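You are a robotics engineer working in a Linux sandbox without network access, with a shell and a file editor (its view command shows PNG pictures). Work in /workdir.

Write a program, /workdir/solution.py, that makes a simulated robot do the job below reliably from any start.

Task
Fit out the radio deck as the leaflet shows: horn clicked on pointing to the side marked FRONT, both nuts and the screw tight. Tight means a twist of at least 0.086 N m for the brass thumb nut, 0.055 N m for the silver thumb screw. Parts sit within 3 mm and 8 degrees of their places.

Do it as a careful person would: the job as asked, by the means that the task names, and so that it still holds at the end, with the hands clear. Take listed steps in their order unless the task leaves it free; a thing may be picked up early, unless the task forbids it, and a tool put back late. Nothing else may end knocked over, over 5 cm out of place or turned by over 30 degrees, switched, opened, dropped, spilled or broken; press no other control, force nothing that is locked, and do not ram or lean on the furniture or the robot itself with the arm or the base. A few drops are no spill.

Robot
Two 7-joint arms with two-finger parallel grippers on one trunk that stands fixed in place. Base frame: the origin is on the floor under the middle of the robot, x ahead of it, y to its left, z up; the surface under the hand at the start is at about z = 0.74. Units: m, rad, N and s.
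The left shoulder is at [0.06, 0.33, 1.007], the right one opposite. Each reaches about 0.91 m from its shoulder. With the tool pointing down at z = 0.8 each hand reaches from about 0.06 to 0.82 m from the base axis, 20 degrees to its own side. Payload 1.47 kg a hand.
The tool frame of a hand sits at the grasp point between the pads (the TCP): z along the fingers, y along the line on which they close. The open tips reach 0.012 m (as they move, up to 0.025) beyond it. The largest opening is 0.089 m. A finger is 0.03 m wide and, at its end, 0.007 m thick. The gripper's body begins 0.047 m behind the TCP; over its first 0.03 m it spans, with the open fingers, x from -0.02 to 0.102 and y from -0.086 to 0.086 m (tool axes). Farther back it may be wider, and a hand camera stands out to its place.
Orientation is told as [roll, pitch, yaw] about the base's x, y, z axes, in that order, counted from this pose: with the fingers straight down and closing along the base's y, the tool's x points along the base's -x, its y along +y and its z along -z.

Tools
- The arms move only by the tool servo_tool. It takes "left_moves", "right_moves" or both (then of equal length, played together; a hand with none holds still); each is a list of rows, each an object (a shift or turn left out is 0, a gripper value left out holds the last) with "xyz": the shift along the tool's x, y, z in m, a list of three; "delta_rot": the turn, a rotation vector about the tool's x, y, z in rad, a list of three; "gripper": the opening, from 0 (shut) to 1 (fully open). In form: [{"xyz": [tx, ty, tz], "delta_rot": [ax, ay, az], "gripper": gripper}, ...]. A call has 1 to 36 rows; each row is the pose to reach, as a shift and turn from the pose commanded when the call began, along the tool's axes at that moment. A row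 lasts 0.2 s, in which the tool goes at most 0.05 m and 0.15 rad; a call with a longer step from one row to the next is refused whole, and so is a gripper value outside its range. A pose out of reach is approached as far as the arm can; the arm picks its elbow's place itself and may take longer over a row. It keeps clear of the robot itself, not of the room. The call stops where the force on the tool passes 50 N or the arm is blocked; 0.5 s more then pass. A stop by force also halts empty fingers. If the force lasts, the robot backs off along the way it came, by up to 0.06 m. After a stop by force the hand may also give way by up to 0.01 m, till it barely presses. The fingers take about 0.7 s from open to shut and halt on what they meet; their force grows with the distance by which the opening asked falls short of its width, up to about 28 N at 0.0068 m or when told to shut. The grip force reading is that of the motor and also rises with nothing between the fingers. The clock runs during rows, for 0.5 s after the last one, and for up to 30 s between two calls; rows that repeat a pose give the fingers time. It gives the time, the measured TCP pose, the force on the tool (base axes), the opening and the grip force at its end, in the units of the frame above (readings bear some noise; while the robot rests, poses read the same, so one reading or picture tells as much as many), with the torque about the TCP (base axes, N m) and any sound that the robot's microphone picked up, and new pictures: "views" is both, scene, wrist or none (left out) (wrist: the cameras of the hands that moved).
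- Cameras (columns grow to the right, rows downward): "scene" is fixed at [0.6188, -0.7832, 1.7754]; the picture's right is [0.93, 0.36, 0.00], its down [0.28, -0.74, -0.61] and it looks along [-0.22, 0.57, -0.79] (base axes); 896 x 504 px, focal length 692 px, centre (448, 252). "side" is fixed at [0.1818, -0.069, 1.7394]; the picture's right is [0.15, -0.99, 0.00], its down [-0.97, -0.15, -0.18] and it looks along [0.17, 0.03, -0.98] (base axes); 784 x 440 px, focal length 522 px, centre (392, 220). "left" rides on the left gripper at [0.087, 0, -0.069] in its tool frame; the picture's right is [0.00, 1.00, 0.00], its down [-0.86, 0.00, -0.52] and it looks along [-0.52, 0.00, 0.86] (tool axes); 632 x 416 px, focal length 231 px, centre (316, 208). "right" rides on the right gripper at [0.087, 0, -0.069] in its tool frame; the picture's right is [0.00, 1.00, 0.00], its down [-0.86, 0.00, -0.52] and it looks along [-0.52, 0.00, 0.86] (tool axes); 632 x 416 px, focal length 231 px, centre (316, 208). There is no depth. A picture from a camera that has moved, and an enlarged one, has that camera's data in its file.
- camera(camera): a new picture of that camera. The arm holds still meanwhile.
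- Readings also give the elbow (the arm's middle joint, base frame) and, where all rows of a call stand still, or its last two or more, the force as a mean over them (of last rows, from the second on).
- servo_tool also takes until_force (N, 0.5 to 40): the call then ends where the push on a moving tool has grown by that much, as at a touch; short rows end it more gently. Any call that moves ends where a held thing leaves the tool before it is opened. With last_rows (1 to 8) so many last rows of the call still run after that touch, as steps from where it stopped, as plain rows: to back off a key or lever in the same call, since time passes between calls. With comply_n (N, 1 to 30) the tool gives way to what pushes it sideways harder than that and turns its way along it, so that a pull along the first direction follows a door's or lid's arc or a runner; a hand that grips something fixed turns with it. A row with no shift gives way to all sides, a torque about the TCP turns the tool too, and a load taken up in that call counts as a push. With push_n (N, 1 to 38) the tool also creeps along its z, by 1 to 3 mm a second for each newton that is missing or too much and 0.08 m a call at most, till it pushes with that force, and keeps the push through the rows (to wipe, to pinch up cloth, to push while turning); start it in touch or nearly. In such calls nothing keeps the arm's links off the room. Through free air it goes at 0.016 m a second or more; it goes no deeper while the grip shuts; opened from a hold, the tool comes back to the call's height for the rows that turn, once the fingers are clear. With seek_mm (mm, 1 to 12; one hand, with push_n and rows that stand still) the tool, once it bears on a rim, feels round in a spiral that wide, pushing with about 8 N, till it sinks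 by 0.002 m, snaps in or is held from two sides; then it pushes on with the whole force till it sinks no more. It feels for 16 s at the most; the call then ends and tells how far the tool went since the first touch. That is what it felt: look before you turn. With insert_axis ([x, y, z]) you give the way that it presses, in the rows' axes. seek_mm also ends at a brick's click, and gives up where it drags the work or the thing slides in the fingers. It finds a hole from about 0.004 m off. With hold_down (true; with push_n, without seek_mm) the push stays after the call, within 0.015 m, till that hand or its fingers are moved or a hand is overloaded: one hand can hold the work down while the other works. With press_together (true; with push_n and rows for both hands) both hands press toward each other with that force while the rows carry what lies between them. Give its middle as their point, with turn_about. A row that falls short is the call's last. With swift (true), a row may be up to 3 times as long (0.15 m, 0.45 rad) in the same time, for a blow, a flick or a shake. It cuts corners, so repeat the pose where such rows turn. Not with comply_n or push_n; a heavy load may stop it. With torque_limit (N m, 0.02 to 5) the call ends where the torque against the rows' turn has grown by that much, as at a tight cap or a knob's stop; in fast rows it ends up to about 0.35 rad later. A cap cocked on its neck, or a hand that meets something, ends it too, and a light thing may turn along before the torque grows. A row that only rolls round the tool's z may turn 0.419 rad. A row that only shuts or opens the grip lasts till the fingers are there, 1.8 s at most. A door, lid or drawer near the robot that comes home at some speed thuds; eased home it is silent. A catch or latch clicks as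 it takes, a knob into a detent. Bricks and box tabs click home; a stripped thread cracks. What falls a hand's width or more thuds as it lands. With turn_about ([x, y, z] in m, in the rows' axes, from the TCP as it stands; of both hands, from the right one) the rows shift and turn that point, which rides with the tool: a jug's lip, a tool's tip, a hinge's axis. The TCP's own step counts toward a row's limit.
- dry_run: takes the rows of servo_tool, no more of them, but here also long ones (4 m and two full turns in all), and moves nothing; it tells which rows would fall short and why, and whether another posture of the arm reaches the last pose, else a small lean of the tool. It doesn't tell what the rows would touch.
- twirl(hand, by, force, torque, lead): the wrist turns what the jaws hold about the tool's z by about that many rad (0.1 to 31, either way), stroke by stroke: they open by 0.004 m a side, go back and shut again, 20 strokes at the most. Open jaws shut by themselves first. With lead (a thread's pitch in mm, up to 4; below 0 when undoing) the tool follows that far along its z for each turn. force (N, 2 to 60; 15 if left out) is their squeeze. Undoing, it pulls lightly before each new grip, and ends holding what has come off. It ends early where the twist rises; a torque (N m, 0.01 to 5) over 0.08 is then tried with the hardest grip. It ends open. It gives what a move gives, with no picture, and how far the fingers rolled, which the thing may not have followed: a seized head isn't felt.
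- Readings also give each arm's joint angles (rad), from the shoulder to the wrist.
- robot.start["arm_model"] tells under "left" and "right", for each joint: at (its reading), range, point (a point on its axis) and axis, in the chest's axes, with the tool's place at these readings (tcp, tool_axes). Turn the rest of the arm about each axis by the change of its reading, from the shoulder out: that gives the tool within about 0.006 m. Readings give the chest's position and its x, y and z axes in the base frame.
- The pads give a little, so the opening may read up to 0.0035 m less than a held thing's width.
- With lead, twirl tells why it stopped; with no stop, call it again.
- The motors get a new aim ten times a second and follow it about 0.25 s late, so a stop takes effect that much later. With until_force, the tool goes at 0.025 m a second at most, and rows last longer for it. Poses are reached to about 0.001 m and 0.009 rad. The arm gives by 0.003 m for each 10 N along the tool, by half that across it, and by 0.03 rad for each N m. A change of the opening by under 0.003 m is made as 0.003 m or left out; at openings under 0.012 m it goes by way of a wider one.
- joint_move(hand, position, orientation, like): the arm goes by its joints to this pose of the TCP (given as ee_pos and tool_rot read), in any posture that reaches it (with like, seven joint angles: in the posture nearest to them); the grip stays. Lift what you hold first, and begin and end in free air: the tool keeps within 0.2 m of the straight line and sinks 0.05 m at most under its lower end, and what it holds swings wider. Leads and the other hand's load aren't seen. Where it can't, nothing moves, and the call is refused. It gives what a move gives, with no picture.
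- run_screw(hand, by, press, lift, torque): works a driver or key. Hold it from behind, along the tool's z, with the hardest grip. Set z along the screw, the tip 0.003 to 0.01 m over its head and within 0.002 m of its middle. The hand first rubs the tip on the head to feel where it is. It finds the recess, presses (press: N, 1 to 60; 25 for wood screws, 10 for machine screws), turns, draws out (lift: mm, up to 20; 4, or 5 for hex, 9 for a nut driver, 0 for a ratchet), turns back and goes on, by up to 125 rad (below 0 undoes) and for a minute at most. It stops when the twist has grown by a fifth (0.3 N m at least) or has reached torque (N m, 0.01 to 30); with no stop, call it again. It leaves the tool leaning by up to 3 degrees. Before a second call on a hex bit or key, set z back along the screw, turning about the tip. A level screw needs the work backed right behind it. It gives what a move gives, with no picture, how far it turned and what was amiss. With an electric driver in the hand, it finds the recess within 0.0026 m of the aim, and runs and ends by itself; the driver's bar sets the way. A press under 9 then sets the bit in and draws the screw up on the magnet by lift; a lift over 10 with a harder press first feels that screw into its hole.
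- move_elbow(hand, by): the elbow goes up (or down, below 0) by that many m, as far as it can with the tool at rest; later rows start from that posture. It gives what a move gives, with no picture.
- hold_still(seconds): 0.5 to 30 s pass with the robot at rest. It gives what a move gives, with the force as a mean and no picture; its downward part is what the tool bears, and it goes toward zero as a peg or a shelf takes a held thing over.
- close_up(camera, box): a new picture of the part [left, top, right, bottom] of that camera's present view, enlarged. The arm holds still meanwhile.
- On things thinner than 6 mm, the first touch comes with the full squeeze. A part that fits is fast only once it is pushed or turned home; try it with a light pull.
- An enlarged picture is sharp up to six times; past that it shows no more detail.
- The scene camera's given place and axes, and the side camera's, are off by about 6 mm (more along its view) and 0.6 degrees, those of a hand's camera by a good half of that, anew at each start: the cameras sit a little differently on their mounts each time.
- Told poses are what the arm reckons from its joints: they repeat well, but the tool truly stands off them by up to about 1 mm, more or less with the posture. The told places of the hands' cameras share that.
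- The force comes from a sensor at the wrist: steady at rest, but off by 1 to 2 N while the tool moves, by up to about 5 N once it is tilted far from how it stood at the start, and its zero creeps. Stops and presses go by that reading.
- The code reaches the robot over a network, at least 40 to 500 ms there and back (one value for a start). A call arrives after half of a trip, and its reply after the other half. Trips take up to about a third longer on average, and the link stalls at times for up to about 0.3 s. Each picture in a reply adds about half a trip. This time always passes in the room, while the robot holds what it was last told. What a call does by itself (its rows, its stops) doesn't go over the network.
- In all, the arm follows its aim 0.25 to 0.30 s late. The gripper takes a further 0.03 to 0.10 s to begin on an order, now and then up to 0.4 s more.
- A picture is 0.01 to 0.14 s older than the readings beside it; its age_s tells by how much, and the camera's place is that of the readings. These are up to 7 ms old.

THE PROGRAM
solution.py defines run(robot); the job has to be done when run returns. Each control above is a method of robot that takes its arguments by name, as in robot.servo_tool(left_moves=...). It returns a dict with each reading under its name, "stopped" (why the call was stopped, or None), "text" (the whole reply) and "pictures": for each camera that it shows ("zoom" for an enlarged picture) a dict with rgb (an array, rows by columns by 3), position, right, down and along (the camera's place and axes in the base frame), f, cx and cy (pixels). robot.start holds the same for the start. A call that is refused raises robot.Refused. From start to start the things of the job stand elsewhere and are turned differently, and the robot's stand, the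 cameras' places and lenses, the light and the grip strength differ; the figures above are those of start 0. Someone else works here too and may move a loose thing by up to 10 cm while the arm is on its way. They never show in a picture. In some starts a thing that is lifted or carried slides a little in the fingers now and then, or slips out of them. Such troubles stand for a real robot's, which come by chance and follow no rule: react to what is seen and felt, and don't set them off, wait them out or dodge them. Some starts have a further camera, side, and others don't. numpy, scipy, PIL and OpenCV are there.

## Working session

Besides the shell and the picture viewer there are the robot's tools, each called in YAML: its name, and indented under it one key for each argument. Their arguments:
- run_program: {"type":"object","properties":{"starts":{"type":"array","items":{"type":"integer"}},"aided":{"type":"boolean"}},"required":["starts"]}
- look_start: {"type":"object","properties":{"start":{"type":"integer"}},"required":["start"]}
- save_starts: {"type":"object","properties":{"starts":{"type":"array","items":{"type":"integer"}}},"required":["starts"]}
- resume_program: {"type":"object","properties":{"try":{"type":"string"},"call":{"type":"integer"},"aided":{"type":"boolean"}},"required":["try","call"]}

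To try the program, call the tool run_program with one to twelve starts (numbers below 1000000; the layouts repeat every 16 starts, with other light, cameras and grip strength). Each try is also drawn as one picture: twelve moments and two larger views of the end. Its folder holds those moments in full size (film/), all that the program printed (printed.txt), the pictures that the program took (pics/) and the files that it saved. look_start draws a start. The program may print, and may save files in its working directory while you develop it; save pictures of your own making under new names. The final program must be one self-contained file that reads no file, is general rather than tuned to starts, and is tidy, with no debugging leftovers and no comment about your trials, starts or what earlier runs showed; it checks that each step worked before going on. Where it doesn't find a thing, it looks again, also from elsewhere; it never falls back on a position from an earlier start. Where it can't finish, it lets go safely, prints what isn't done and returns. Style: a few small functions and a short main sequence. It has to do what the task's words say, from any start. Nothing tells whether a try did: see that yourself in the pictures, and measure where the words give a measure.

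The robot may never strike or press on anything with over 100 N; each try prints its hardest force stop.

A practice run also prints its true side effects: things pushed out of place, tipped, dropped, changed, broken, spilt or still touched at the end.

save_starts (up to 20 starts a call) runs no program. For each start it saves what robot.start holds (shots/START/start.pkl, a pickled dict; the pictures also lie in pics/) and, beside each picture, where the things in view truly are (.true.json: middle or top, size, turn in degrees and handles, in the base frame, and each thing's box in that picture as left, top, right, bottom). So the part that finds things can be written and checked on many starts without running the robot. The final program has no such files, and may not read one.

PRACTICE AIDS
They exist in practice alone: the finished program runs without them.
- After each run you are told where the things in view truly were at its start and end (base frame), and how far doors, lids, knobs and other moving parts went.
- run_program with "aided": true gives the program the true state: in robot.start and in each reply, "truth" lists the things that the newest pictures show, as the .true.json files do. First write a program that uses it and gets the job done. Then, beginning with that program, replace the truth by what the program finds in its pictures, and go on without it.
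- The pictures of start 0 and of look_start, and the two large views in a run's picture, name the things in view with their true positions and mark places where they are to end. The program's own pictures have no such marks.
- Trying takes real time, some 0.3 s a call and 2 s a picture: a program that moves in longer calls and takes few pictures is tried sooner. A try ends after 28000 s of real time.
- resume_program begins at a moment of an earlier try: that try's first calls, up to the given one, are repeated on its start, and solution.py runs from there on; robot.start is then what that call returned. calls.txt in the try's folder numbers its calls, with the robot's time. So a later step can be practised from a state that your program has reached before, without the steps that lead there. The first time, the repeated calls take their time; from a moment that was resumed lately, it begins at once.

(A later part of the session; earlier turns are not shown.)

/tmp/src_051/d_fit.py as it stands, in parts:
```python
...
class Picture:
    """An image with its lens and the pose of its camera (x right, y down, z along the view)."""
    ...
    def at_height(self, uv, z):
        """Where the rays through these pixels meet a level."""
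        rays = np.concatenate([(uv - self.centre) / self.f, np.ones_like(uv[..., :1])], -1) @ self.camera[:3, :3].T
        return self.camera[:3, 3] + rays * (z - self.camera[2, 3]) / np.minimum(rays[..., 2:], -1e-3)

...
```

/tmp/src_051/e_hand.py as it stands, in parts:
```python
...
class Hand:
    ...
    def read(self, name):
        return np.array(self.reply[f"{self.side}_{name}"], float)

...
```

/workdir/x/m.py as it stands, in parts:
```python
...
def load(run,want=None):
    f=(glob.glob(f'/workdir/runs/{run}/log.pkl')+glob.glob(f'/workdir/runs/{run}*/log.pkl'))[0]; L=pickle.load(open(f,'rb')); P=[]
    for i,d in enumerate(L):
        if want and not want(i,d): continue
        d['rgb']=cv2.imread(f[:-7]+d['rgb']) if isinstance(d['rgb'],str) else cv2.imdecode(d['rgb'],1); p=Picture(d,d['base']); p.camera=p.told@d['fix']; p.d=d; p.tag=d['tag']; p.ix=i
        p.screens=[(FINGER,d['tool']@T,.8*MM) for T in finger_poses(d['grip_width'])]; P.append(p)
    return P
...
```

```bash
cd /workdir && python - <<'E'
import glob,re,numpy as np,collections
from scipy.spatial.transform import Rotation
# horn measures after the click (level home): tilt stats
out=[]
for f in sorted(glob.glob('runs/0[3-5]*/full.txt')):
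    L=open(f).read().split('\n'); last=None
    for l in L:
        m=re.match(r'measure \[(\d+)\] horn est \[(.*?)\] r\[(.*?)\](?: \| true-est \[(.*?)\] yaw (\S+) tilt (\d+))?',l)
        if m: last=m
        if l.startswith('SNAP to_screw') and last:
            r=np.array(last[3].split(),float); out.append((np.abs(r[:2]).max(),f.split('/')[1],last[6])); last=None
out.sort(reverse=True); print(len(out),out[:8])
E
for s in 9 11; do echo == $s; grep -v "^    " runs/051_start$s/full.txt | cut -c1-150 | grep -v SNAP | grep -v "^found \[..\]" ; done
```

```text
68 [(np.float64(3.1), '046_start0', '27'), (np.float64(0.5), '037_start31', '0'), (np.float64(0.4), '045_start57', '0'), (np.float64(0.4), '045_start55', '0'), (np.float64(0.4), '045_start52', '0'), (np.float64(0.4), '043_start41', '0'), (np.float64(0.4), '043_start40', '0'), (np.float64(0.4), '043_start38', '0')]
== 9
take left lean0 spot[0. 7.] [101] servo est [ -10.11 -106.38   -0.36] r[ -0.   -0.  -99.8] | true-est [-0.3  0.4 -0.6] yaw -100 tilt 0 #40
ARMED 13 20
   [108 t229.4] servo_tool stopped=stopped in row 7 (left hand): the held thing left the tool; the commanded pose is now the measured one
servo: it slipped in the fingers
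DROP at [-26. -63. 114.] call 120
take left lean0 spot[0. 7.] [125] servo est [-15.45 -94.23  -0.36] r[ -0.   -0.  -85.1] | true-est [-0.2  0.6 -0.4] yaw -85 tilt 0 #44
servo: the fingers did not get round it
take left lean0 spot[0. 7.] [139] servo est [-15.6  -93.44  -0.36] r[ -0.    0.  -84.8] | true-est [-0.3 -0.2 -0.3] yaw -85 tilt 0 #46
measure [171] servo est [-47.32  -0.41  16.2 ] r[-0.1 -0.7 -0. ] | true-est [-0.8 -0.5 -1.5] yaw -0 tilt 0 #60
take left lean0 spot[0. 7.] [175] clamp est [-216.12   45.41    7.79] r[ 0.  -0.  -0.1] | true-est [-0.2  0.4 -1.2] yaw -0 tilt 0 #61
ARMED 10 10
DROP at [-48.  -0.  87.] call 184
clamp: it slipped in the fingers
measure [191] clamp est [-47.78   0.49  45.14] r[-0.4 -0.5 -0.5] | true-est [-0.6  0.5 -1.2] yaw -1 tilt 0 #64
take left lean0 spot[0. 5.] [199] first nut est [-194.43  -64.3    -0.06] r[  0.   0. -15.] | true-est [-0.   0.8 -0.7] yaw -100 tilt 0 #66
ARMED 7 11
DROP at [-67. -19.  97.] call 207
first nut: it slipped in the fingers
found [222] first nut est [-66.89 -53.58  -0.06] r[ 0.   0.  -2.9] | true-est [-1.8  0.  -0.6] yaw -93 tilt 0 #71
take left lean0 spot[-9.  5.] [226] first nut est [-68.32 -54.03  -0.06] r[  0.   -0.  -17.9] | true-est [-0.4  0.5 -0.6] yaw -93 tilt 0 #72
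take left lean0 spot[0. 5.] [242] first nut est [ -0.1  -75.15  -0.06] r[ -0.  -0. 150.] | true-est [-0.6  0.5 -0.6] yaw -105 tilt 0 #75
measure [273] first nut est [-12.82   0.17  53.46] r[ -0.3  -0.2 164.9] | true-est [-0.3  0.4 -0.7] yaw -90 tilt 0 #89
take left lean0 spot[0. 5.] [277] second nut est [-269.98  -44.32   -0.06] r[ 0. -0. -0.] | true-est [-0.4  0.5 -0.7] yaw -0 tilt 0 #90
ARMED 7 13
DROP at [-161.  -19.   74.] call 285
second nut: it slipped in the fingers
take left lean0 spot[0. 5.] [299] second nut est [-161.44  -17.48   -0.06] r[  0.  -0. -15.] | true-est [-0.2  0.4 -0.8] yaw -44 tilt 0 #94
measure [322] second nut est [-83.     0.15  53.57] r[  0.   -0.2 -75.4] | true-est [-0.5  0.3 -0.8] yaw -104 tilt 0 #104
measure [324] servo est [-47.74   0.31  15.93] r[-0.4 -0.6 -0.3] | true-est [-0.3 -0.2 -0.9] yaw -0 tilt 0 #106
take left lean15 spot[9.  3.2] [328] horn est [-135.05   61.85   -0.26] r[-0.  -0.  -0.3] | true-est [-0.   0.6 -0.2] yaw -0 tilt 0 #107
ARMED 18 24
DROP at [-189.   -2.   54.] call 336
horn: it slipped in the fingers
take left lean5 spot[0.  3.2] [350] horn est [-190.58   -4.04    0.34] r[  4.5  -2.4 -63.2] | true-est [-0.1  0.5  0.4] yaw -63 tilt 5 #111
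measure [390] horn est [-57.61   1.12  58.72] r[ 5.5  0.3 -3.5] | true-est [ 0.   0.1 -0.8] yaw -3 tilt 6 #126
measure [401] horn est [-58.13   0.78  58.39] r[ 5.5  2.6 -0.1] | true-est [-0.3  0.1 -1. ] yaw -0 tilt 6 #129
measure [403] horn est [-57.71   1.04  58.41] r[5.5 0.2 0.1] | true-est [-0.4  0.1 -0.9] yaw -0 tilt 6 #131
   [413] ['heard: snap']
measure [418] horn est [-58.03   0.13  57.26] r[ 0.  -0.3 -0.1] | true-est [-0.3 -1.1 -1.6] yaw -0 tilt 0 #134
take left lean15 spot[0. 5.] [422] screw est [139.42 -50.33   1.24] r[ -0.   -0.  -72.1] | true-est [ 0.1  0.2 -0.7] yaw -0 tilt 0 #135
ARMED 2 12
DROP at [ 99. -43.  68.] call 430
screw: it slipped in the fingers
found [453] screw est [107.85 -60.54   6.24] r[65.6 74.7 74.7] | true-est [-2.  -0.6 -1. ] yaw 97 tilt 90 #145
take right lean0 spot[9. 5.] [462] screw est [107.79 -61.68   6.24] r[66.1 74.  74. ] | true-est [ 0.5 -0.1 -0. ] yaw 97 tilt 90 #146
take right lean45 spot[-9.   3.2] [480] screw est [  4.53 -65.24   6.24] r[ 87.7 -23.7 -23.7] | true-est [ 1.2  0.1 -0.2] yaw -30 tilt 90 #149
measure [515] screw est [-57.58  -1.45  60.18] r[  0.1  -0.1 -89.7] | true-est [ 1.1  0.6 -2. ] yaw -11 tilt 0 #163
take right lean15 spot[0. 5.] [520] pack est [252.13  28.06  -0.36] r[   0.    -0.  -134.3] | true-est [ 0.7 -0.3 -0.5] yaw -134 tilt 0 #164
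ARMED 9 29
DROP at [186.  16.  66.] call 528
pack: it slipped in the fingers
take right lean15 spot[0. 5.] [556] pack est [185.35  15.03  -0.36] r[  0.    0.  -93.4] | true-est [ 1.4  0.  -0.6] yaw -93 tilt 0 #167
measure [587] pack est [42.37 -0.47 17.15] r[-0.   0.   0.1] | true-est [ 1.8 -0.2 -0.4] yaw -0 tilt 0 #181
== 11
take left lean9 spot[0. 7.] [103] servo est [ 156.6  -117.81   -2.94] r[ 17.5  10.9 -65.3] | true-est [-1.1  0.8 -0.7] yaw -65 tilt 19 #33
ARMED 12 14
   [110 t252.6] servo_tool stopped=stopped in row 6 (left hand): the held thing left the tool; the commanded pose is now the measured one
servo: it slipped in the fingers
DROP at [-17. -21. 137.] call 118
found [134] servo est [ 101.58 -136.83   -0.15] r[89.9 -3.6 -3.6] | true-est [-0.2  1.7 -0.1] yaw -5 tilt 90 #38
take left lean55 spot[9. 5.] [144] servo est [ 100.24 -138.44   -0.15] r[89.9 -3.7 -3.7] | true-est [-1.3  1.9 -0.2] yaw -5 tilt 90 #39
   [151 t346.8] servo_tool stopped=stopped in row 7 (left hand): the held thing left the tool; the commanded pose is now the measured one
servo: it slipped in the fingers
found [170] servo est [  84.6  -125.31    1.84] r[ 91.9 -16.1 -15.9] | true-est [-1.9 -0.6 -1. ] yaw -20 tilt 90 #46
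take left lean55 spot[9. 5.] [175] servo est [  83.21 -127.49   -0.15] r[ 89.  -15.9 -15.9] | true-est [-0.5  1.6 -0.1] yaw -20 tilt 90 #47
take left lean0 spot[0. 7.] [192] servo est [-157.76  -49.38   -0.36] r[  -0.     0.  -149.5] | true-est [-0.9  0.5  0.1] yaw -149 tilt 0 #50
measure [220] servo est [-48.33  -0.15  16.04] r[0.1 0.1 0.6] | true-est [-1.1 -0.5 -1.3] yaw -0 tilt 0 #62
take left lean0 spot[0. 7.] [225] clamp est [-216.31   45.      7.79] r[ -0.  -0. 180.] | true-est [-1.1  0.4 -1.1] yaw -0 tilt 0 #63
ARMED 8 10
DROP at [-67.   5. 101.] call 233
clamp: it slipped in the fingers
take left lean40 spot[0. 5.] [247] clamp est [-75.     4.88  44.68] r[-29.6 -27.4  -4.6] | true-est [-0.2 -0.   0.7] yaw 3 tilt 40 #67
measure [275] clamp est [-48.26   0.53  44.79] r[-0.1 -0.5 -0.4] | true-est [-1.1  0.9 -1.1] yaw -0 tilt 0 #79
take right lean0 spot[0. 5.] [286] first nut est [-279.34  -47.36   -0.06] r[ 0.  0. 60.] | true-est [ 0.8  0.6 -1. ] yaw 104 tilt 0 #80
ARMED 3 15
DROP at [-222.  -37.   59.] call 294
first nut: it slipped in the fingers
found [329] first nut est [-226.13  -39.75    6.96] r[ 87.6 -24.5 -24.5] | true-est [-0.1 -0.5  0.7] yaw 148 tilt 90 #93
take right lean45 spot[9.  3.2] [341] first nut est [-224.19  -40.57    6.96] r[ 87.6 -24.1 -24.1] | true-est [ 0.3 -0.   0.7] yaw 148 tilt 90 #94
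found [377] first nut est [ -0.4  -73.79  -0.06] r[-0. -0.  0.] | true-est [-2.3  0.  -1.1] yaw -75 tilt 0 #103
take left lean0 spot[0. 5.] [382] first nut est [ -1.33 -74.86  -0.06] r[  0.   0. -30.] | true-est [-1.3  1.1 -1.1] yaw -75 tilt 0 #104
measure [408] first nut est [-12.86   0.14  53.98] r[  0.2  -0.1 -44.7] | true-est [-1.3  0.1 -1.2] yaw -90 tilt 0 #116
take left lean0 spot[0. 5.] [412] second nut est [-218.55  -27.28   -0.06] r[ -0.  -0. -30.] | true-est [-0.8  0.9 -0.7] yaw 72 tilt 0 #117
ARMED 6 9
DROP at [-117.   -7.   88.] call 420
second nut: it slipped in the fingers
take left lean0 spot[9. 5.] [435] second nut est [-115.59   -6.83   -0.06] r[ -0.  -0. -90.] | true-est [-1.9  0.7 -0.9] yaw 60 tilt 0 #121
take left lean0 spot[0. 5.] [453] second nut est [-138.17   -6.14   -0.06] r[ -0.   -0.  -60.2] | true-est [-0.3  1.1 -0.9] yaw -120 tilt 0 #124
measure [477] second nut est [-83.    -0.5   53.73] r[  0.1  -0.3 -75.1] | true-est [-1.6  0.7 -1.2] yaw -155 tilt 0 #134
measure [479] servo est [-47.45  -0.5   15.57] r[-0.8 -0.6 -0.1] | true-est [-1.3  0.3 -0.7] yaw -0 tilt 0 #136
take left lean4 spot[0.  3.2] [487] horn est [-153.98   58.36    0.28] r[4.3 0.8 8.9] | true-est [-0.7  0.9 -0.1] yaw 9 tilt 5 #138
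   [491 t1047.7] servo_tool stopped=stopped in row 6 (left hand): the held thing left the tool; the commanded pose is now the measured one
horn: it slipped in the fingers
take right lean4 spot[0.  3.2] [513] horn est [-156.59   62.79    0.25] r[4.1 0.1 0.8] | true-est [0.1 1.  0.4] yaw 1 tilt 5 #142
ARMED 1 8
DROP at [-143.   52.   59.] call 521
horn: it slipped in the fingers
take right lean16 spot[9.  3.2] [536] horn est [-141.51   57.74    1.74] r[  3.7 -16.    6.2] | true-est [ 0.8  0.7 -0.3] yaw 5 tilt 16 #146
take right lean5 spot[0.  3.2] [555] horn est [-152.84  -20.69    0.36] r[  2.4   6.4 149.9] | true-est [-0.1  0.3  0.3] yaw 150 tilt 5 #149
measure [588] horn est [-57.75   0.56  58.55] r[5.3 2.  0.1] | true-est [ 0.1 -0.2 -0.7] yaw 0 tilt 6 #160
measure [590] horn est [-57.52   0.72  58.55] r[ 5.4 -0.6  0.1] | true-est [ 0.  -0.2 -0.7] yaw 0 tilt 6 #162
   [600] ['heard: snap']
measure [605] horn est [-57.6   -0.33  56.66] r[ 0.1  0.2 -0. ] | true-est [ 0.1  0.7 -1. ] yaw 0 tilt 0 #165
take right lean35 spot[-12.5   5. ] [609] screw est [159.92 -46.88   6.24] r[ 34.3 106.9 106.9] | true-est [ 0.   1.1 -0.6] yaw -36 tilt 90 #166
ARMED 13 24
DROP at [ 71. -60.  58.] call 617
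screw: it slipped in the fingers
found [660] screw est [  67.24 -101.84    6.24] r[   0.9 -126.9 -126.9] | true-est [ 0.6  0.8 -0.5] yaw 0 tilt 90 #177
take left lean0 spot[0. 5.] [668] screw est [  65.82 -102.96    6.24] r[  0.4 127.1 127.1] | true-est [-0.9  0.1 -0.7] yaw -0 tilt 90 #178
take right lean45 spot[-9.   3.2] [692] screw est [  5.08 -65.4    6.24] r[ 87.9 -22.7 -22.7] | true-est [ 0.3  0.3 -0.6] yaw 150 tilt 90 #181
measure [727] screw est [-57.74  -0.59  60.66] r[  0.   -0.  -90.1] | true-est [ 0.6  1.  -1.8] yaw 11 tilt 0 #195
take right lean0 spot[0. 5.] [732] pack est [289.88 -36.64  -0.36] r[-0.  0. 84.] | true-est [ 0.9  0.9 -0.2] yaw 84 tilt 0 #196
ARMED 15 25
DROP at [139. -14.  78.] call 740
pack: it slipped in the fingers
take right lean18 spot[0. 7.] [754] pack est [133.05 -13.09  15.55] r[ 7.1 17.5 40.1] | true-est [ 0.9 -0.2  0.5] yaw 42 tilt 19 #200
measure [785] pack est [43.01 -0.73 17.33] r[-0.5 -0.5 -0.1] | true-est [ 1.8  0.1 -0.1] yaw 0 tilt 0 #214
```

```bash
cd /workdir && cat > x/t34.py <<'E'
"""servo/pack close-ups aimed at raised ground: list them"""
exec(open('/workdir/x/t31.py').read().split("if __name__")[0])
import random
out=[]
for f in sorted(glob.glob('/workdir/runs/0[45]*/log.pkl')):
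    run=f.split('/')[3]; L=pickle.load(open(f,'rb'))
    for i,d in enumerate(L):
        if d['tag']=='recognise' and d['fits'] and d['fits'][0][0] in('servo','pack') and d.get('parts'):
            best=max(s for n,T,s in d['fits'])
            p=Picture(dict(d,rgb=np.zeros((416,632,3),np.uint8)),d['base']); p.camera=p.told@d['fix']
            c=p.at_height(p.size/2,0.02)
            if abs(c[0])<0.11 and abs(c[1])<0.05: out.append((run,i,d['fits'][0][0],round(best,2)))
print(len(out),out)
E
python x/t34.py
```

```text
75 [('043_start38', 143, 'pack', np.float64(0.86)), ('043_start38', 144, 'pack', np.float64(0.83)), ('043_start46', 139, 'pack', np.float64(0.79)), ('043_start46', 140, 'pack', np.float64(0.72)), ('043_start46', 142, 'pack', np.float64(0.88)), ('043_start46', 144, 'pack', np.float64(0.5)), ('043_start46', 146, 'pack', np.float64(0.87)), ('043_start46', 150, 'pack', np.float64(0.79)), ('043_start46', 151, 'pack', np.float64(0.76)), ('043_start46', 152, 'pack', np.float64(0.76)), ('043_start46', 154, 'pack', np.float64(0.87)), ('043_start46', 155, 'pack', np.float64(0.72)), ('043_start46', 157, 'pack', np.float64(0.9)), ('043_start46', 158, 'pack', np.float64(0.62)), ('043_start46', 162, 'pack', np.float64(0.86)), ('043_start46', 164, 'pack', np.float64(0.55)), ('043_start46', 166, 'pack', np.float64(0.98)), ('043_start46', 171, 'pack', np.float64(0.76)), ('043_start46', 173, 'pack', np.float64(0.72)), ('043_start46', 177, 'pack', np.float64(0.71)), ('043_start46', 181, 'pack', np.float64(0.49)), ('043_start46', 185, 'pack', np.float64(0.51)), ('043_start46', 189, 'pack', np.float64(0.7)), ('043_start46', 191, 'pack', np.float64(0.7)), ('043_start46', 193, 'pack', np.float64(0.71)), ('043_start46', 195, 'pack', np.float64(0.71)), ('043_start46', 197, 'pack',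 np.float64(0.78)), ('043_start46', 199, 'pack', np.float64(0.72)), ('043_start46', 205, 'pack', np.float64(0.5)), ('043_start46', 209, 'pack', np.float64(0.51)), ('043_start46', 213, 'pack', np.float64(0.69)), ('043_start46', 215, 'pack', np.float64(0.78)), ('043_start46', 217, 'pack', np.float64(0.72)), ('043_start46', 219, 'pack', np.float64(0.71)), ('043_start46', 221, 'pack', np.float64(0.71)), ('043_start46', 223, 'pack', np.float64(0.68)), ('043_start46', 229, 'pack', np.float64(0.52)), ('043_start46', 233, 'pack', np.float64(0.49)), ('043_start46', 237, 'pack', np.float64(0.65)), ('043_start46', 239, 'pack', np.float64(0.8)), ('043_start46', 241, 'pack', np.float64(0.72)), ('043_start46', 243, 'pack', np.float64(0.66)), ('043_start46', 245, 'pack', np.float64(0.77)), ('043_start46', 247, 'pack', np.float64(0.7)), ('043_start46', 253, 'pack', np.float64(0.51)), ('043_start46', 257, 'pack', np.float64(0.51)), ('043_start46', 261, 'pack', np.float64(0.71)), ('043_start46', 263, 'pack', np.float64(0.73)), ('043_start46', 265, 'pack', np.float64(0.73)), ('043_start48', 16, 'pack', np.float64(0.67)), ('044_start46', 1, 'pack', np.float64(0.89)), ('044_start46', 2, 'pack', np.float64(0.85)), ('046_start0', 16, 'pack', np.float64(0.74)), ('046_start0', 35, 'servo', np.float64(0.49)), ('046_start1', 34, 'servo', np.float64(0.45)), ('046_start1', 135, 'pack', np.float64(0.84)), ('046_start1', 137, 'pack', np.float64(0.95)), ('046_start1', 140, 'pack', np.float64(0.96)), ('046_start1', 141, 'pack', np.float64(0.92)), ('046_start10', 35, 'servo', np.float64(0.49)), ('046_start2', 253, 'pack', np.float64(0.87)), ('046_start2', 255, 'pack', np.float64(0.94)), ('046_start2', 256, 'pack', np.float64(0.88)), ('046_start3', 27, 'servo', np.float64(0.6)), ('046_start6', 35, 'servo',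 np.float64(0.57)), ('046_start6', 139, 'pack', np.float64(0.6)), ('046_start8', 33, 'servo', np.float64(0.5)), ('046_start8', 145, 'pack', np.float64(0.88)), ('046_start8', 146, 'pack', np.float64(0.92)), ('051_start14', 41, 'servo', np.float64(0.49)), ('051_start4', 37, 'servo', np.float64(0.91)), ('051_start4', 39, 'servo', np.float64(0.91)), ('051_start7', 130, 'pack', np.float64(0.8)), ('051_start7', 133, 'pack', np.float64(0.93)), ('051_start7', 134, 'pack', np.float64(0.9))]
```

```bash
cd /workdir && PLAN=1 W=400 timeout 570 python x/t31.py 043_start48:16 046_start0:16,35 046_start1:34,135 046_start10:35 046_start3:27 046_start6:35,139 046_start8:33 043_start46:144,158,181 051_start7:130 051_start4:37
```

```text
043_start48 16 pack NONE [125.  90.  12.] 0 15.7s
046_start0 16 pack NONE [124.  88.  11.] 0 26.4s
046_start1 34 servo NONE [-145. -168.   -1.] 90 20.4s
046_start0 35 servo NONE [-25. -62.  10.] 90 48.2s
046_start1 135 pack NONE [72. 10. 40.] 0 40.1s
046_start10 35 servo NONE [ -70. -108.    9.] 90 37.9s
046_start6 35 servo NONE [ 32. -99.  10.] 90 20.9s
046_start3 27 servo NONE [-3. 75. 10.] 90 46.8s
046_start6 139 pack NONE [  21. -101.   11.] 180 44.7s
046_start8 33 servo NONE [-90. -87.  10.] 90 40.9s
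043_start46 144 pack e[-0. -0.  1.] yaw-0 tilt41/40 plan:left w47 lean41 seatTrue goal tilt0 [ 36. -53.  24.] 40 8.3s
043_start46 158 pack e[ 1.  0. -1.] yaw-0 tilt40/40 plan:left w47 lean40 seatTrue goal tilt0 [ 35. -54.  26.] 40 38.8s
043_start46 181 pack e[ 0. -0.  1.] yaw0 tilt49/48 plan:right w47 lean49 seatTrue goal tilt0 [ 47. -49.  25.] 48 40.5s
051_start4 37 servo e[1. 0. 0.] yaw0 tilt0/0 plan:right w20 lean15 seatFalse goal tilt0 [73. 21. 52.] 0 5.0s
051_start7 130 pack NONE [79.  1. 42.] 0 47.6s
```

```bash
cd /workdir && diff -r /tmp/src_051 src; awk 'length>130{print FILENAME": "FNR": "length}' src/*.py
```

```text
diff -r /tmp/src_051/i_find.py src/i_find.py
112c112
< def guesses(part, picture, place, planes, rests, reach):
---
> def guesses(part, picture, place, planes, rests, reach, count=5):
121c121
<         if len(best) < 5 and all(part.offset(T, other)[1] > 0.3 or abs(T - other)[2, 3] > 5 * MM for other in best):
---
>         if len(best) < count and all(part.offset(T, other)[1] > 0.3 or abs(T - other)[2, 3] > 5 * MM for other in best):
137c137
<     if part.gaudy and top > 0.01:
---
>     if not part.round and top > 0.01:
139c139,140
<         yield guesses(part, picture, place, perches, usual, reach)
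---
>         tried = [tipped(part, picture, T) for T in guesses(part, picture, place, perches, usual, reach, 20)]
>         yield sorted(tried, key=lambda T: -slid(part, picture, T, 2 * MM)[0])[:5]
diff -r /tmp/src_051/j_carry.py src/j_carry.py
190a191
>     hand.press(4)  # so light a stop may be the sensor's own unrest
diff -r /tmp/src_051/k_fit.py src/k_fit.py
11c11
<     limits = (0.2, 0.2, 0.07 if level > part.home else 0.135)
---
>     limits = (0.2, 0.2, 0.07) if level > part.home else (0.06, 0.06, 0.135)
150a151,152
>     if part.round:  # it tumbles as it falls
>         part.pose = None
166c168,170
<     stand_over(job, np.r_[part.seat[:2, 3], 0.1], 0.04, YAWS)
---
>     hand, _ = stand_over(job, np.r_[part.seat[:2, 3], 0.1], 0.04, YAWS)
>     if part.pose is None:
>         recognise(job, part, hand, apply(raised(part.seat, 0.01), part.middle))
```

```bash
cd /workdir && rm -rf /tmp/src_052 && cp -r src /tmp/src_052 && cat src/*.py > solution.py && python -m py_compile solution.py && python -m pyflakes solution.py 2>&1 | head; wc -l solution.py
```

```text
python3.13: No module named pyflakes
1686 solution.py
```

run_program:
  starts: [72,73,74,75,76,77,78,79,80,81,84,87]

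```text
start 72: the program ran to its end; ended at 1164 s after 662 calls; force stops 0; side effects: none; picture: runs/052_start72/film.png
truly, at the start (base frame, m): new steering servo middle [0.318, 0.041, 0.772], turned 149.0 degrees; blue servo clamp middle [0.455, 0.166, 0.76], turned -90.0 degrees; yellow hard pack middle [0.27, -0.204, 0.758], turned -122.0 degrees; brass thumb nut middle [0.371, 0.247, 0.754], turned -56.0 degrees; brass thumb nut middle [0.365, 0.165, 0.754], turned -90.0 degrees; red servo horn middle [0.461, 0.085, 0.754], turned -90.0 degrees; silver thumb screw middle [0.349, -0.097, 0.756], turned -66.0 degrees; radio deck middle [0.41, -0.05, 0.778], turned -90.0 degrees; green parts board middle [0.41, -0.05, 0.749], turned -90.0 degrees; radio deck leaflet middle [0.647, -0.043, 0.873], turned -89.0 degrees; yellow tool chest middle [0.405, 0.365, 0.764], turned -90.0 degrees; beige tent roll middle [0.312, 0.37, 0.761], turned -90.0 degrees; white cool box lid middle [0.485, 0.38, 0.757], turned -90.0 degrees
truly, at the end (base frame, m): new steering servo middle [0.41, -0.001, 0.788], turned -90.0 degrees; blue servo clamp middle [0.41, -0.001, 0.797], turned -90.0 degrees; yellow hard pack middle [0.41, -0.091, 0.78], turned -90.0 degrees; brass thumb nut middle [0.409, 0.034, 0.804], turned -66.0 degrees; brass thumb nut middle [0.41, -0.036, 0.804], turned -122.0 degrees; red servo horn middle [0.399, 0.008, 0.81], turned -86.0 degrees; silver thumb screw middle [0.41, 0.009, 0.817], turned -87.0 degrees; red jerry can middle [0.325, 0.5, 0.774], turned -90.0 degrees; green jerry can middle [0.325, 0.448, 0.774], turned -90.0 degrees; white gas bottle middle [0.41, 0.498, 0.772], turned -90.0 degrees; red fire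 extinguisher middle [0.41, 0.435, 0.774], turned -90.0 degrees; beige tent roll middle [0.312, 0.37, 0.761], turned -90.0 degrees; yellow tool chest middle [0.405, 0.365, 0.764], turned -90.0 degrees; blue cool box middle [0.485, 0.48, 0.765], turned -90.0 degrees; roof rack middle [0.4, 0.671, 0.785], turned -90.0 degrees; white cool box lid middle [0.485, 0.38, 0.757], turned -90.0 degrees

start 73: the program ran to its end; ended at 1391 s after 669 calls; force stops 0; side effects: none; picture: runs/052_start73/film.png
truly, at the start (base frame, m): new steering servo middle [0.604, 0.06, 0.772], turned 170.0 degrees; blue servo clamp middle [0.755, 0.266, 0.76], turned -90.0 degrees; yellow hard pack middle [0.74, -0.201, 0.762], turned 136.0 degrees; brass thumb nut middle [0.665, 0.32, 0.754], turned -90.0 degrees; brass thumb nut middle [0.646, 0.244, 0.754], turned 170.0 degrees; red servo horn middle [0.761, 0.185, 0.754], turned -90.0 degrees; silver thumb screw middle [0.66, -0.09, 0.761], turned -90.0 degrees; red jerry can middle [0.625, 0.6, 0.774], turned -90.0 degrees; green jerry can middle [0.625, 0.548, 0.774], turned -90.0 degrees
truly, at the end (base frame, m): new steering servo middle [0.709, 0.099, 0.788], turned -90.0 degrees; blue servo clamp middle [0.709, 0.099, 0.797], turned -90.0 degrees; yellow hard pack middle [0.709, 0.008, 0.78], turned -89.0 degrees; brass thumb nut middle [0.708, 0.134, 0.804], turned 170.0 degrees; brass thumb nut middle [0.709, 0.064, 0.804], turned 153.0 degrees; red servo horn middle [0.698, 0.109, 0.81], turned -91.0 degrees; silver thumb screw middle [0.709, 0.109, 0.817], turned -74.0 degrees; beige tent roll middle [0.612, 0.47, 0.761], turned -90.0 degrees; green jerry can middle [0.625, 0.548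, 0.774], turned -90.0 degrees; red jerry can middle [0.625, 0.6, 0.774], turned -90.0 degrees

start 74: the program ran to its end; ended at 1335 s after 718 calls; force stops 0; side effects: none; picture: runs/052_start74/film.png
truly, at the start (base frame, m): new steering servo middle [0.355, 0.208, 0.762], turned -77.0 degrees; blue servo clamp middle [0.555, 0.166, 0.76], turned -90.0 degrees; yellow hard pack middle [0.575, -0.353, 0.762], turned 158.0 degrees; brass thumb nut middle [0.476, 0.203, 0.754], turned -147.0 degrees; brass thumb nut middle [0.463, 0.123, 0.754], turned 114.0 degrees; red servo horn middle [0.541, 0.089, 0.754], turned -18.0 degrees; silver thumb screw middle [0.477, -0.175, 0.756], turned -17.0 degrees; radio deck middle [0.51, -0.05, 0.778], turned -90.0 degrees; green parts board middle [0.51, -0.05, 0.749], turned -90.0 degrees; beige tent roll middle [0.412, 0.37, 0.761], turned -90.0 degrees; yellow tool chest middle [0.505, 0.365, 0.764], turned -90.0 degrees; white cool box lid middle [0.585, 0.38, 0.757], turned -90.0 degrees; radio deck leaflet middle [0.745, -0.1, 0.873], turned -90.0 degrees; red fire extinguisher middle [0.51, 0.435, 0.774], turned -90.0 degrees; green jerry can middle [0.425, 0.448, 0.774], turned -90.0 degrees
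truly, at the end (base frame, m): new steering servo middle [0.509, -0.002, 0.788], turned -89.0 degrees; blue servo clamp middle [0.51, -0.002, 0.797], turned -89.0 degrees; yellow hard pack middle [0.509, -0.091, 0.78], turned -89.0 degrees; brass thumb nut middle [0.51, -0.037, 0.804], turned 170.0 degrees; brass thumb nut middle [0.509, 0.033, 0.804], turned 99.0 degrees; red servo horn middle [0.498, 0.009, 0.81], turned -91.0 degrees; silver thumb screw middle [0.509, 0.008, 0.817], turned -102.0 degrees; red jerry can middle [0.425, 0.5, 0.774], turned -90.0 degrees; green jerry can middle [0.425, 0.448, 0.774], turned -90.0 degrees; beige tent roll middle [0.412, 0.37, 0.761], turned -90.0 degrees; white gas bottle middle [0.51, 0.498, 0.772], turned -90.0 degrees; red fire extinguisher middle [0.51, 0.435, 0.774], turned -90.0 degrees; yellow tool chest middle [0.505, 0.365, 0.764], turned -90.0 degrees; roof rack middle [0.5, 0.671, 0.785], turned -90.0 degrees; blue cool box middle [0.585, 0.48, 0.765], turned -90.0 degrees; beige parts board middle [0.5, 0.67, 0.749], turned -90.0 degrees
horn: it slipped in the fingers

start 75: the program ran to its end; ended at 1507 s after 717 calls; force stops 0; side effects: none; picture: runs/052_start75/film.png
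truly, at the start (base frame, m): new steering servo middle [0.336, -0.257, 0.768], turned -155.0 degrees; blue servo clamp middle [0.505, 0.116, 0.76], turned -90.0 degrees; yellow hard pack middle [0.425, -0.39, 0.762], turned -6.0 degrees; brass thumb nut middle [0.413, 0.179, 0.754], turned 14.0 degrees; brass thumb nut middle [0.433, 0.118, 0.754], turned -18.0 degrees; red servo horn middle [0.508, 0.052, 0.754], turned -81.0 degrees; silver thumb screw middle [0.42, -0.265, 0.756], turned -126.0 degrees; radio deck middle [0.46, -0.1, 0.778], turned -90.0 degrees; green parts board middle [0.46, -0.1, 0.749], turned -90.0 degrees; radio deck leaflet middle [0.686, -0.094, 0.873], turned -90.0 degrees; yellow tool chest middle [0.455, 0.315, 0.764], turned -90.0 degrees; beige tent roll middle [0.362, 0.32, 0.761], turned -90.0 degrees
truly, at the end (base frame, m): new steering servo middle [0.457, -0.041, 0.788], turned -89.0 degrees; blue servo clamp middle [0.457, -0.042, 0.797], turned -90.0 degrees; yellow hard pack middle [0.458, -0.132, 0.78], turned -89.0 degrees; brass thumb nut middle [0.457, -0.077, 0.804], turned -44.0 degrees; brass thumb nut middle [0.457, -0.007, 0.804], turned -9.0 degrees; red servo horn middle [0.446, -0.032, 0.81], turned -89.0 degrees; silver thumb screw middle [0.457, -0.031, 0.817], turned -77.0 degrees; red jerry can middle [0.375, 0.45, 0.774], turned -90.0 degrees; green jerry can middle [0.375, 0.398, 0.774], turned -90.0 degrees; white gas bottle middle [0.46, 0.448, 0.772], turned -90.0 degrees; red fire extinguisher middle [0.46, 0.385, 0.774], turned -90.0 degrees; roof rack middle [0.45, 0.621, 0.785], turned -90.0 degrees; beige tent roll middle [0.362, 0.32, 0.761], turned -90.0 degrees; beige parts board middle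 [0.45, 0.62, 0.749], turned -90.0 degrees; blue cool box middle [0.535, 0.43, 0.765], turned -90.0 degrees; yellow tool chest middle [0.455, 0.315, 0.764], turned -90.0 degrees

start 76: the program ran to its end; ended at 1311 s after 687 calls; force stops 0; side effects: none; picture: runs/052_start76/film.png
truly, at the start (base frame, m): new steering servo middle [0.48, 0.237, 0.772], turned -178.0 degrees; blue servo clamp middle [0.455, 0.166, 0.76], turned -90.0 degrees; yellow hard pack middle [0.321, -0.288, 0.762], turned 171.0 degrees; brass thumb nut middle [0.267, 0.241, 0.744], turned -77.0 degrees; brass thumb nut middle [0.365, 0.165, 0.754], turned -90.0 degrees; red servo horn middle [0.429, 0.082, 0.754], turned 162.0 degrees; silver thumb screw middle [0.386, -0.224, 0.756], turned 46.0 degrees; radio deck middle [0.41, -0.05, 0.778], turned -90.0 degrees; green parts board middle [0.41, -0.05, 0.749], turned -90.0 degrees; radio deck leaflet middle [0.641, -0.099, 0.873], turned -88.0 degrees; yellow tool chest middle [0.405, 0.365, 0.764], turned -90.0 degrees; white cool box lid middle [0.485, 0.38, 0.757], turned -90.0 degrees; beige tent roll middle [0.312, 0.37, 0.761], turned -90.0 degrees; red fire extinguisher middle [0.41, 0.435, 0.774], turned -90.0 degrees; green jerry can middle [0.325, 0.448, 0.774], turned -90.0 degrees; blue cool box middle [0.485, 0.48, 0.765], turned -90.0 degrees
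truly, at the end (base frame, m): new steering servo middle [0.409, -0.001, 0.788], turned -90.0 degrees; blue servo clamp middle [0.409, -0.002, 0.797], turned -90.0 degrees; yellow hard pack middle [0.409, -0.092, 0.78], turned -89.0 degrees; brass thumb nut middle [0.408, 0.034, 0.804], turned -30.0 degrees; brass thumb nut middle [0.409, -0.036, 0.804], turned -120.0 degrees; red servo horn middle [0.398, 0.008, 0.81], turned -90.0 degrees; silver thumb screw middle [0.409, 0.009, 0.817], turned -48.0 degrees; red jerry can middle [0.325, 0.5, 0.774], turned -90.0 degrees; green jerry can middle [0.325, 0.448, 0.774], turned -90.0 degrees; white gas bottle middle [0.41, 0.498, 0.772], turned -90.0 degrees; red fire extinguisher middle [0.41, 0.435, 0.774], turned -90.0 degrees; beige tent roll middle [0.312, 0.37, 0.761], turned -90.0 degrees; yellow tool chest middle [0.405, 0.365, 0.764], turned -90.0 degrees; blue cool box middle [0.485, 0.48, 0.765], turned -90.0 degrees; roof rack middle [0.4, 0.671, 0.785], turned -90.0 degrees; white cool box lid middle [0.485, 0.38, 0.757], turned -90.0 degrees

start 77: the program ran to its end; ended at 1183 s after 698 calls; force stops 0; side effects: none; picture: runs/052_start77/film.png
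truly, at the start (base frame, m): new steering servo middle [0.302, 0.078, 0.762], turned 98.0 degrees; blue servo clamp middle [0.505, 0.116, 0.76], turned -90.0 degrees; yellow hard pack middle [0.432, -0.347, 0.762], turned -88.0 degrees; brass thumb nut middle [0.402, 0.17, 0.754], turned 1.0 degrees; brass thumb nut middle [0.407, 0.056, 0.754], turned -166.0 degrees; red servo horn middle [0.511, 0.035, 0.754], turned -90.0 degrees; silver thumb screw middle [0.389, -0.176, 0.756], turned 140.0 degrees; radio deck middle [0.46, -0.1, 0.778], turned -90.0 degrees; radio deck leaflet middle [0.686, -0.121, 0.873], turned -89.0 degrees; green parts board middle [0.46, -0.1, 0.749], turned -90.0 degrees; yellow tool chest middle [0.455, 0.315, 0.764], turned -90.0 degrees; white cool box lid middle [0.535, 0.33, 0.757], turned -90.0 degrees; beige tent roll middle [0.362, 0.32, 0.761], turned -90.0 degrees; red fire extinguisher middle [0.46, 0.385, 0.774], turned -90.0 degrees
truly, at the end (base frame, m): new steering servo middle [0.459, -0.051, 0.788], turned -90.0 degrees; blue servo clamp middle [0.459, -0.052, 0.797], turned -90.0 degrees; yellow hard pack middle [0.459, -0.141, 0.78], turned -89.0 degrees; brass thumb nut middle [0.459, -0.086, 0.804], turned -38.0 degrees; brass thumb nut middle [0.458, -0.016, 0.804], turned -157.0 degrees; red servo horn middle [0.448, -0.042, 0.81], turned -89.0 degrees; silver thumb screw middle [0.459, -0.041, 0.817], turned -101.0 degrees; red jerry can middle [0.375, 0.45, 0.774], turned -90.0 degrees; green jerry can middle [0.375, 0.398, 0.774], turned -90.0 degrees; white gas bottle middle [0.46, 0.448, 0.772], turned -90.0 degrees; roof rack middle [0.45, 0.621, 0.785], turned -90.0 degrees; red fire extinguisher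 middle [0.46, 0.385, 0.774], turned -90.0 degrees; beige tent roll middle [0.362, 0.32, 0.761], turned -90.0 degrees; beige parts board middle [0.45, 0.62, 0.749], turned -90.0 degrees; blue cool box middle [0.535, 0.43, 0.765], turned -90.0 degrees; yellow tool chest middle [0.455, 0.315, 0.764], turned -90.0 degrees

start 78: the program ran to its end; ended at 1440 s after 685 calls; force stops 0; side effects: none; picture: runs/052_start78/film.png
truly, at the start (base frame, m): new steering servo middle [0.249, 0.182, 0.762], turned -173.0 degrees; blue servo clamp middle [0.455, 0.166, 0.76], turned -90.0 degrees; yellow hard pack middle [0.296, -0.106, 0.762], turned 83.0 degrees; brass thumb nut middle [0.377, 0.227, 0.754], turned -63.0 degrees; brass thumb nut middle [0.376, 0.1, 0.754], turned 164.0 degrees; red servo horn middle [0.445, 0.084, 0.754], turned 154.0 degrees; silver thumb screw middle [0.36, -0.211, 0.756], turned 121.0 degrees; radio deck middle [0.41, -0.05, 0.778], turned -90.0 degrees; radio deck leaflet middle [0.643, -0.096, 0.873], turned -88.0 degrees; green parts board middle [0.41, -0.05, 0.749], turned -90.0 degrees; yellow tool chest middle [0.405, 0.365, 0.764], turned -90.0 degrees; white cool box lid middle [0.485, 0.38, 0.757], turned -90.0 degrees; beige tent roll middle [0.312, 0.37, 0.761], turned -90.0 degrees; red fire extinguisher middle [0.41, 0.435, 0.774], turned -90.0 degrees; green jerry can middle [0.325, 0.448, 0.774], turned -90.0 degrees; blue cool box middle [0.485, 0.48, 0.765], turned -90.0 degrees
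truly, at the end (base frame, m): new steering servo middle [0.409, -0.001, 0.788], turned -90.0 degrees; blue servo clamp middle [0.409, -0.001, 0.797], turned -90.0 degrees; yellow hard pack middle [0.41, -0.091, 0.78], turned -90.0 degrees; brass thumb nut middle [0.409, -0.036, 0.804], turned -94.0 degrees; brass thumb nut middle [0.408, 0.034, 0.804], turned 152.0 degrees; red servo horn middle [0.398, 0.01, 0.81], turned -91.0 degrees; silver thumb screw middle [0.409, 0.009, 0.817], turned 79.0 degrees; red jerry can middle [0.325, 0.5, 0.774], turned -90.0 degrees; green jerry can middle [0.325, 0.448, 0.774], turned -90.0 degrees; white gas bottle middle [0.41, 0.498, 0.772], turned -90.0 degrees; red fire extinguisher middle [0.41, 0.435, 0.774], turned -90.0 degrees; beige tent roll middle [0.312, 0.37, 0.761], turned -90.0 degrees; yellow tool chest middle [0.405, 0.365, 0.764], turned -90.0 degrees; blue cool box middle [0.485, 0.48, 0.765], turned -90.0 degrees; roof rack middle [0.4, 0.671, 0.785], turned -90.0 degrees; white cool box lid middle [0.485, 0.38, 0.757], turned -90.0 degrees

start 79: the program ran to its end; ended at 1204 s after 689 calls; force stops 0; side effects: none; picture: runs/052_start79/film.png
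truly, at the start (base frame, m): new steering servo middle [0.349, -0.184, 0.762], turned -126.0 degrees; blue servo clamp middle [0.555, 0.166, 0.76], turned -90.0 degrees; yellow hard pack middle [0.563, -0.276, 0.762], turned -69.0 degrees; brass thumb nut middle [0.459, 0.235, 0.754], turned -100.0 degrees; brass thumb nut middle [0.465, 0.165, 0.754], turned -90.0 degrees; red servo horn middle [0.53, 0.088, 0.754], turned -124.0 degrees; silver thumb screw middle [0.447, -0.13, 0.756], turned -10.0 degrees; radio deck middle [0.51, -0.05, 0.778], turned -90.0 degrees; green parts board middle [0.51, -0.05, 0.749], turned -90.0 degrees; radio deck leaflet middle [0.737, -0.064, 0.873], turned -90.0 degrees
truly, at the end (base frame, m): new steering servo middle [0.51, -0.001, 0.788], turned -90.0 degrees; blue servo clamp middle [0.51, -0.001, 0.797], turned -90.0 degrees; yellow hard pack middle [0.509, -0.092, 0.78], turned -90.0 degrees; brass thumb nut middle [0.509, 0.034, 0.804], turned 177.0 degrees; brass thumb nut middle [0.509, -0.036, 0.804], turned -139.0 degrees; red servo horn middle [0.499, 0.009, 0.81], turned -87.0 degrees; silver thumb screw middle [0.51, 0.009, 0.817], turned -74.0 degrees; red jerry can middle [0.425, 0.5, 0.774], turned -90.0 degrees; green jerry can middle [0.425, 0.448, 0.774], turned -90.0 degrees; beige tent roll middle [0.412, 0.37, 0.761], turned -90.0 degrees; white gas bottle middle [0.51, 0.498, 0.772], turned -90.0 degrees; red fire extinguisher middle [0.51, 0.435, 0.774], turned -90.0 degrees; yellow tool chest middle [0.505, 0.365, 0.764], turned -90.0 degrees; roof rack middle [0.5, 0.671, 0.785], turned -90.0 degrees; blue cool box middle [0.585, 0.48, 0.765], turned -90.0 degrees; beige parts board middle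 [0.5, 0.67, 0.749], turned -90.0 degrees

start 80: the program ran to its end; ended at 1346 s after 760 calls; force stops 0; side effects: none; picture: runs/052_start80/film.png
truly, at the start (base frame, m): new steering servo middle [0.325, -0.147, 0.766], turned -177.0 degrees; blue servo clamp middle [0.505, 0.166, 0.76], turned -90.0 degrees; yellow hard pack middle [0.55, -0.174, 0.762], turned 82.0 degrees; brass thumb nut middle [0.415, 0.22, 0.754], turned -90.0 degrees; brass thumb nut middle [0.414, 0.149, 0.754], turned 91.0 degrees; red servo horn middle [0.511, 0.085, 0.754], turned -90.0 degrees; silver thumb screw middle [0.398, -0.248, 0.756], turned 48.0 degrees; radio deck middle [0.46, -0.05, 0.778], turned -90.0 degrees; green parts board middle [0.46, -0.05, 0.749], turned -90.0 degrees; yellow tool chest middle [0.455, 0.365, 0.764], turned -90.0 degrees; beige tent roll middle [0.362, 0.37, 0.761], turned -90.0 degrees; radio deck leaflet middle [0.697, -0.101, 0.873], turned -90.0 degrees; white cool box lid middle [0.535, 0.38, 0.757], turned -90.0 degrees; red fire extinguisher middle [0.46, 0.435, 0.774], turned -90.0 degrees; green jerry can middle [0.375, 0.448, 0.774], turned -90.0 degrees
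truly, at the end (base frame, m): new steering servo middle [0.458, -0.001, 0.788], turned -90.0 degrees; blue servo clamp middle [0.459, -0.001, 0.797], turned -90.0 degrees; yellow hard pack middle [0.459, -0.092, 0.78], turned -89.0 degrees; brass thumb nut middle [0.459, -0.037, 0.804], turned -134.0 degrees; brass thumb nut middle [0.458, 0.033, 0.804], turned 81.0 degrees; red servo horn middle [0.447, 0.008, 0.81], turned -87.0 degrees; silver thumb screw middle [0.458, 0.009, 0.817], turned -63.0 degrees; red jerry can middle [0.375, 0.5, 0.774], turned -90.0 degrees; green jerry can middle [0.375, 0.448, 0.774], turned -90.0 degrees; white gas bottle middle [0.46, 0.498, 0.772], turned -90.0 degrees; red fire extinguisher middle [0.46, 0.435, 0.774], turned -90.0 degrees; beige tent roll middle [0.362, 0.37, 0.761], turned -90.0 degrees; yellow tool chest middle [0.455, 0.365, 0.764], turned -90.0 degrees; roof rack middle [0.45, 0.671, 0.785], turned -90.0 degrees; blue cool box middle [0.535, 0.48, 0.765], turned -90.0 degrees; beige parts board middle [0.45, 0.67, 0.749], turned -90.0 degrees
servo: it is not in the fingers as it should be

start 81: the program ran to its end; ended at 1198 s after 674 calls; force stops 0; side effects: none; picture: runs/052_start81/film.png
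truly, at the start (base frame, m): new steering servo middle [0.369, 0.139, 0.762], turned 7.0 degrees; blue servo clamp middle [0.555, 0.116, 0.76], turned -90.0 degrees; yellow hard pack middle [0.542, -0.397, 0.762], turned 30.0 degrees; brass thumb nut middle [0.436, 0.222, 0.744], turned -149.0 degrees; brass thumb nut middle [0.465, 0.115, 0.754], turned -90.0 degrees; red servo horn middle [0.538, 0.038, 0.754], turned 134.0 degrees; silver thumb screw middle [0.46, -0.24, 0.761], turned -90.0 degrees; beige tent roll middle [0.412, 0.32, 0.761], turned -90.0 degrees; yellow tool chest middle [0.505, 0.315, 0.764], turned -90.0 degrees; radio deck middle [0.51, -0.1, 0.778], turned -90.0 degrees; green parts board middle [0.51, -0.1, 0.749], turned -90.0 degrees; radio deck leaflet middle [0.743, -0.083, 0.873], turned -88.0 degrees; white cool box lid middle [0.585, 0.33, 0.757], turned -90.0 degrees; red fire extinguisher middle [0.51, 0.385, 0.774], turned -90.0 degrees; green jerry can middle [0.425, 0.398, 0.774], turned -90.0 degrees; red jerry can middle [0.425, 0.45, 0.774], turned -90.0 degrees
truly, at the end (base frame, m): new steering servo middle [0.51, -0.049, 0.788], turned -90.0 degrees; blue servo clamp middle [0.51, -0.049, 0.797], turned -90.0 degrees; yellow hard pack middle [0.509, -0.14, 0.78], turned -90.0 degrees; brass thumb nut middle [0.509, -0.014, 0.804], turned 174.0 degrees; brass thumb nut middle [0.509, -0.084, 0.804], turned -153.0 degrees; red servo horn middle [0.499, -0.039, 0.81], turned -91.0 degrees; silver thumb screw middle [0.51, -0.039, 0.817], turned -70.0 degrees; red jerry can middle [0.425, 0.45, 0.774], turned -90.0 degrees; green jerry can middle [0.425, 0.398, 0.774], turned -90.0 degrees; white gas bottle middle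 [0.51, 0.448, 0.772], turned -90.0 degrees; roof rack middle [0.5, 0.621, 0.785], turned -90.0 degrees; beige tent roll middle [0.412, 0.32, 0.761], turned -90.0 degrees; red fire extinguisher middle [0.51, 0.385, 0.774], turned -90.0 degrees; beige parts board middle [0.5, 0.62, 0.749], turned -90.0 degrees; yellow tool chest middle [0.505, 0.315, 0.764], turned -90.0 degrees; blue cool box middle [0.585, 0.43, 0.765], turned -90.0 degrees

start 84: the program ran to its end; ended at 1380 s after 713 calls; force stops 0; side effects: none; picture: runs/052_start84/film.png
truly, at the start (base frame, m): new steering servo middle [0.797, -0.071, 0.772], turned 39.0 degrees; blue servo clamp middle [0.755, 0.266, 0.76], turned -90.0 degrees; yellow hard pack middle [0.686, -0.217, 0.762], turned 0.0 degrees; brass thumb nut middle [0.665, 0.32, 0.754], turned -90.0 degrees; brass thumb nut middle [0.673, 0.21, 0.754], turned 0.0 degrees; red servo horn middle [0.761, 0.185, 0.754], turned -90.0 degrees; silver thumb screw middle [0.672, -0.121, 0.756], turned 114.0 degrees; red jerry can middle [0.625, 0.6, 0.774], turned -90.0 degrees; green jerry can middle [0.625, 0.548, 0.774], turned -90.0 degrees; beige tent roll middle [0.612, 0.47, 0.761], turned -90.0 degrees; white gas bottle middle [0.71, 0.598, 0.772], turned -90.0 degrees; roof rack middle [0.7, 0.771, 0.785], turned -90.0 degrees; red fire extinguisher middle [0.71, 0.535, 0.774], turned -90.0 degrees; beige parts board middle [0.7, 0.77, 0.749], turned -90.0 degrees; yellow tool chest middle [0.705, 0.465, 0.764], turned -90.0 degrees; blue cool box middle [0.785, 0.58, 0.765], turned -90.0 degrees
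truly, at the end (base frame, m): new steering servo middle [0.708, 0.098, 0.788], turned -91.0 degrees; blue servo clamp middle [0.708, 0.098, 0.797], turned -90.0 degrees; yellow hard pack middle [0.708, 0.009, 0.78], turned -90.0 degrees; brass thumb nut middle [0.708, 0.133, 0.804], turned -120.0 degrees; brass thumb nut middle [0.708, 0.063, 0.804], turned -31.0 degrees; red servo horn middle [0.697, 0.108, 0.81], turned -91.0 degrees; silver thumb screw middle [0.708, 0.108, 0.817], turned 90.0 degrees; beige tent roll middle [0.612, 0.47, 0.761], turned -90.0 degrees; green jerry can middle [0.625, 0.548, 0.774], turned -90.0 degrees; red jerry can middle [0.625, 0.6, 0.774], turned -90.0 degrees

start 87: the program ran to its end; ended at 1326 s after 727 calls; force stops 0; side effects: none; picture: runs/052_start87/film.png
truly, at the start (base frame, m): new steering servo middle [0.251, -0.126, 0.762], turned 131.0 degrees; blue servo clamp middle [0.455, 0.116, 0.76], turned -90.0 degrees; yellow hard pack middle [0.393, -0.395, 0.762], turned 150.0 degrees; brass thumb nut middle [0.365, 0.17, 0.754], turned -90.0 degrees; brass thumb nut middle [0.365, 0.115, 0.754], turned -90.0 degrees; red servo horn middle [0.461, 0.035, 0.754], turned -90.0 degrees; silver thumb screw middle [0.345, -0.245, 0.756], turned -169.0 degrees; radio deck middle [0.41, -0.1, 0.778], turned -90.0 degrees; radio deck leaflet middle [0.639, -0.103, 0.873], turned -91.0 degrees; green parts board middle [0.41, -0.1, 0.749], turned -90.0 degrees; yellow tool chest middle [0.405, 0.315, 0.764], turned -90.0 degrees; white cool box lid middle [0.485, 0.33, 0.757], turned -90.0 degrees
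truly, at the end (base frame, m): new steering servo middle [0.41, -0.051, 0.788], turned -90.0 degrees; blue servo clamp middle [0.41, -0.052, 0.797], turned -90.0 degrees; yellow hard pack middle [0.409, -0.141, 0.78], turned -90.0 degrees; brass thumb nut middle [0.41, -0.087, 0.804], turned -134.0 degrees; brass thumb nut middle [0.409, -0.017, 0.804], turned -131.0 degrees; red servo horn middle [0.399, -0.041, 0.81], turned -89.0 degrees; silver thumb screw middle [0.41, -0.041, 0.817], turned -134.0 degrees; red jerry can middle [0.325, 0.45, 0.774], turned -90.0 degrees; green jerry can middle [0.325, 0.398, 0.774], turned -90.0 degrees; white gas bottle middle [0.41, 0.448, 0.772], turned -90.0 degrees; red fire extinguisher middle [0.41, 0.385, 0.774], turned -90.0 degrees; roof rack middle [0.4, 0.621, 0.785], turned -90.0 degrees; beige parts board middle [0.4, 0.62, 0.749], turned -90.0 degrees; blue cool box middle [0.485, 0.43, 0.765], turned -90.0 degrees; beige tent roll middle [0.312, 0.32, 0.761], turned -90.0 degrees; yellow tool chest middle [0.405, 0.315, 0.764], turned -90.0 degrees
pack: it slipped in the fingers
pack: it slipped in the fingers
```

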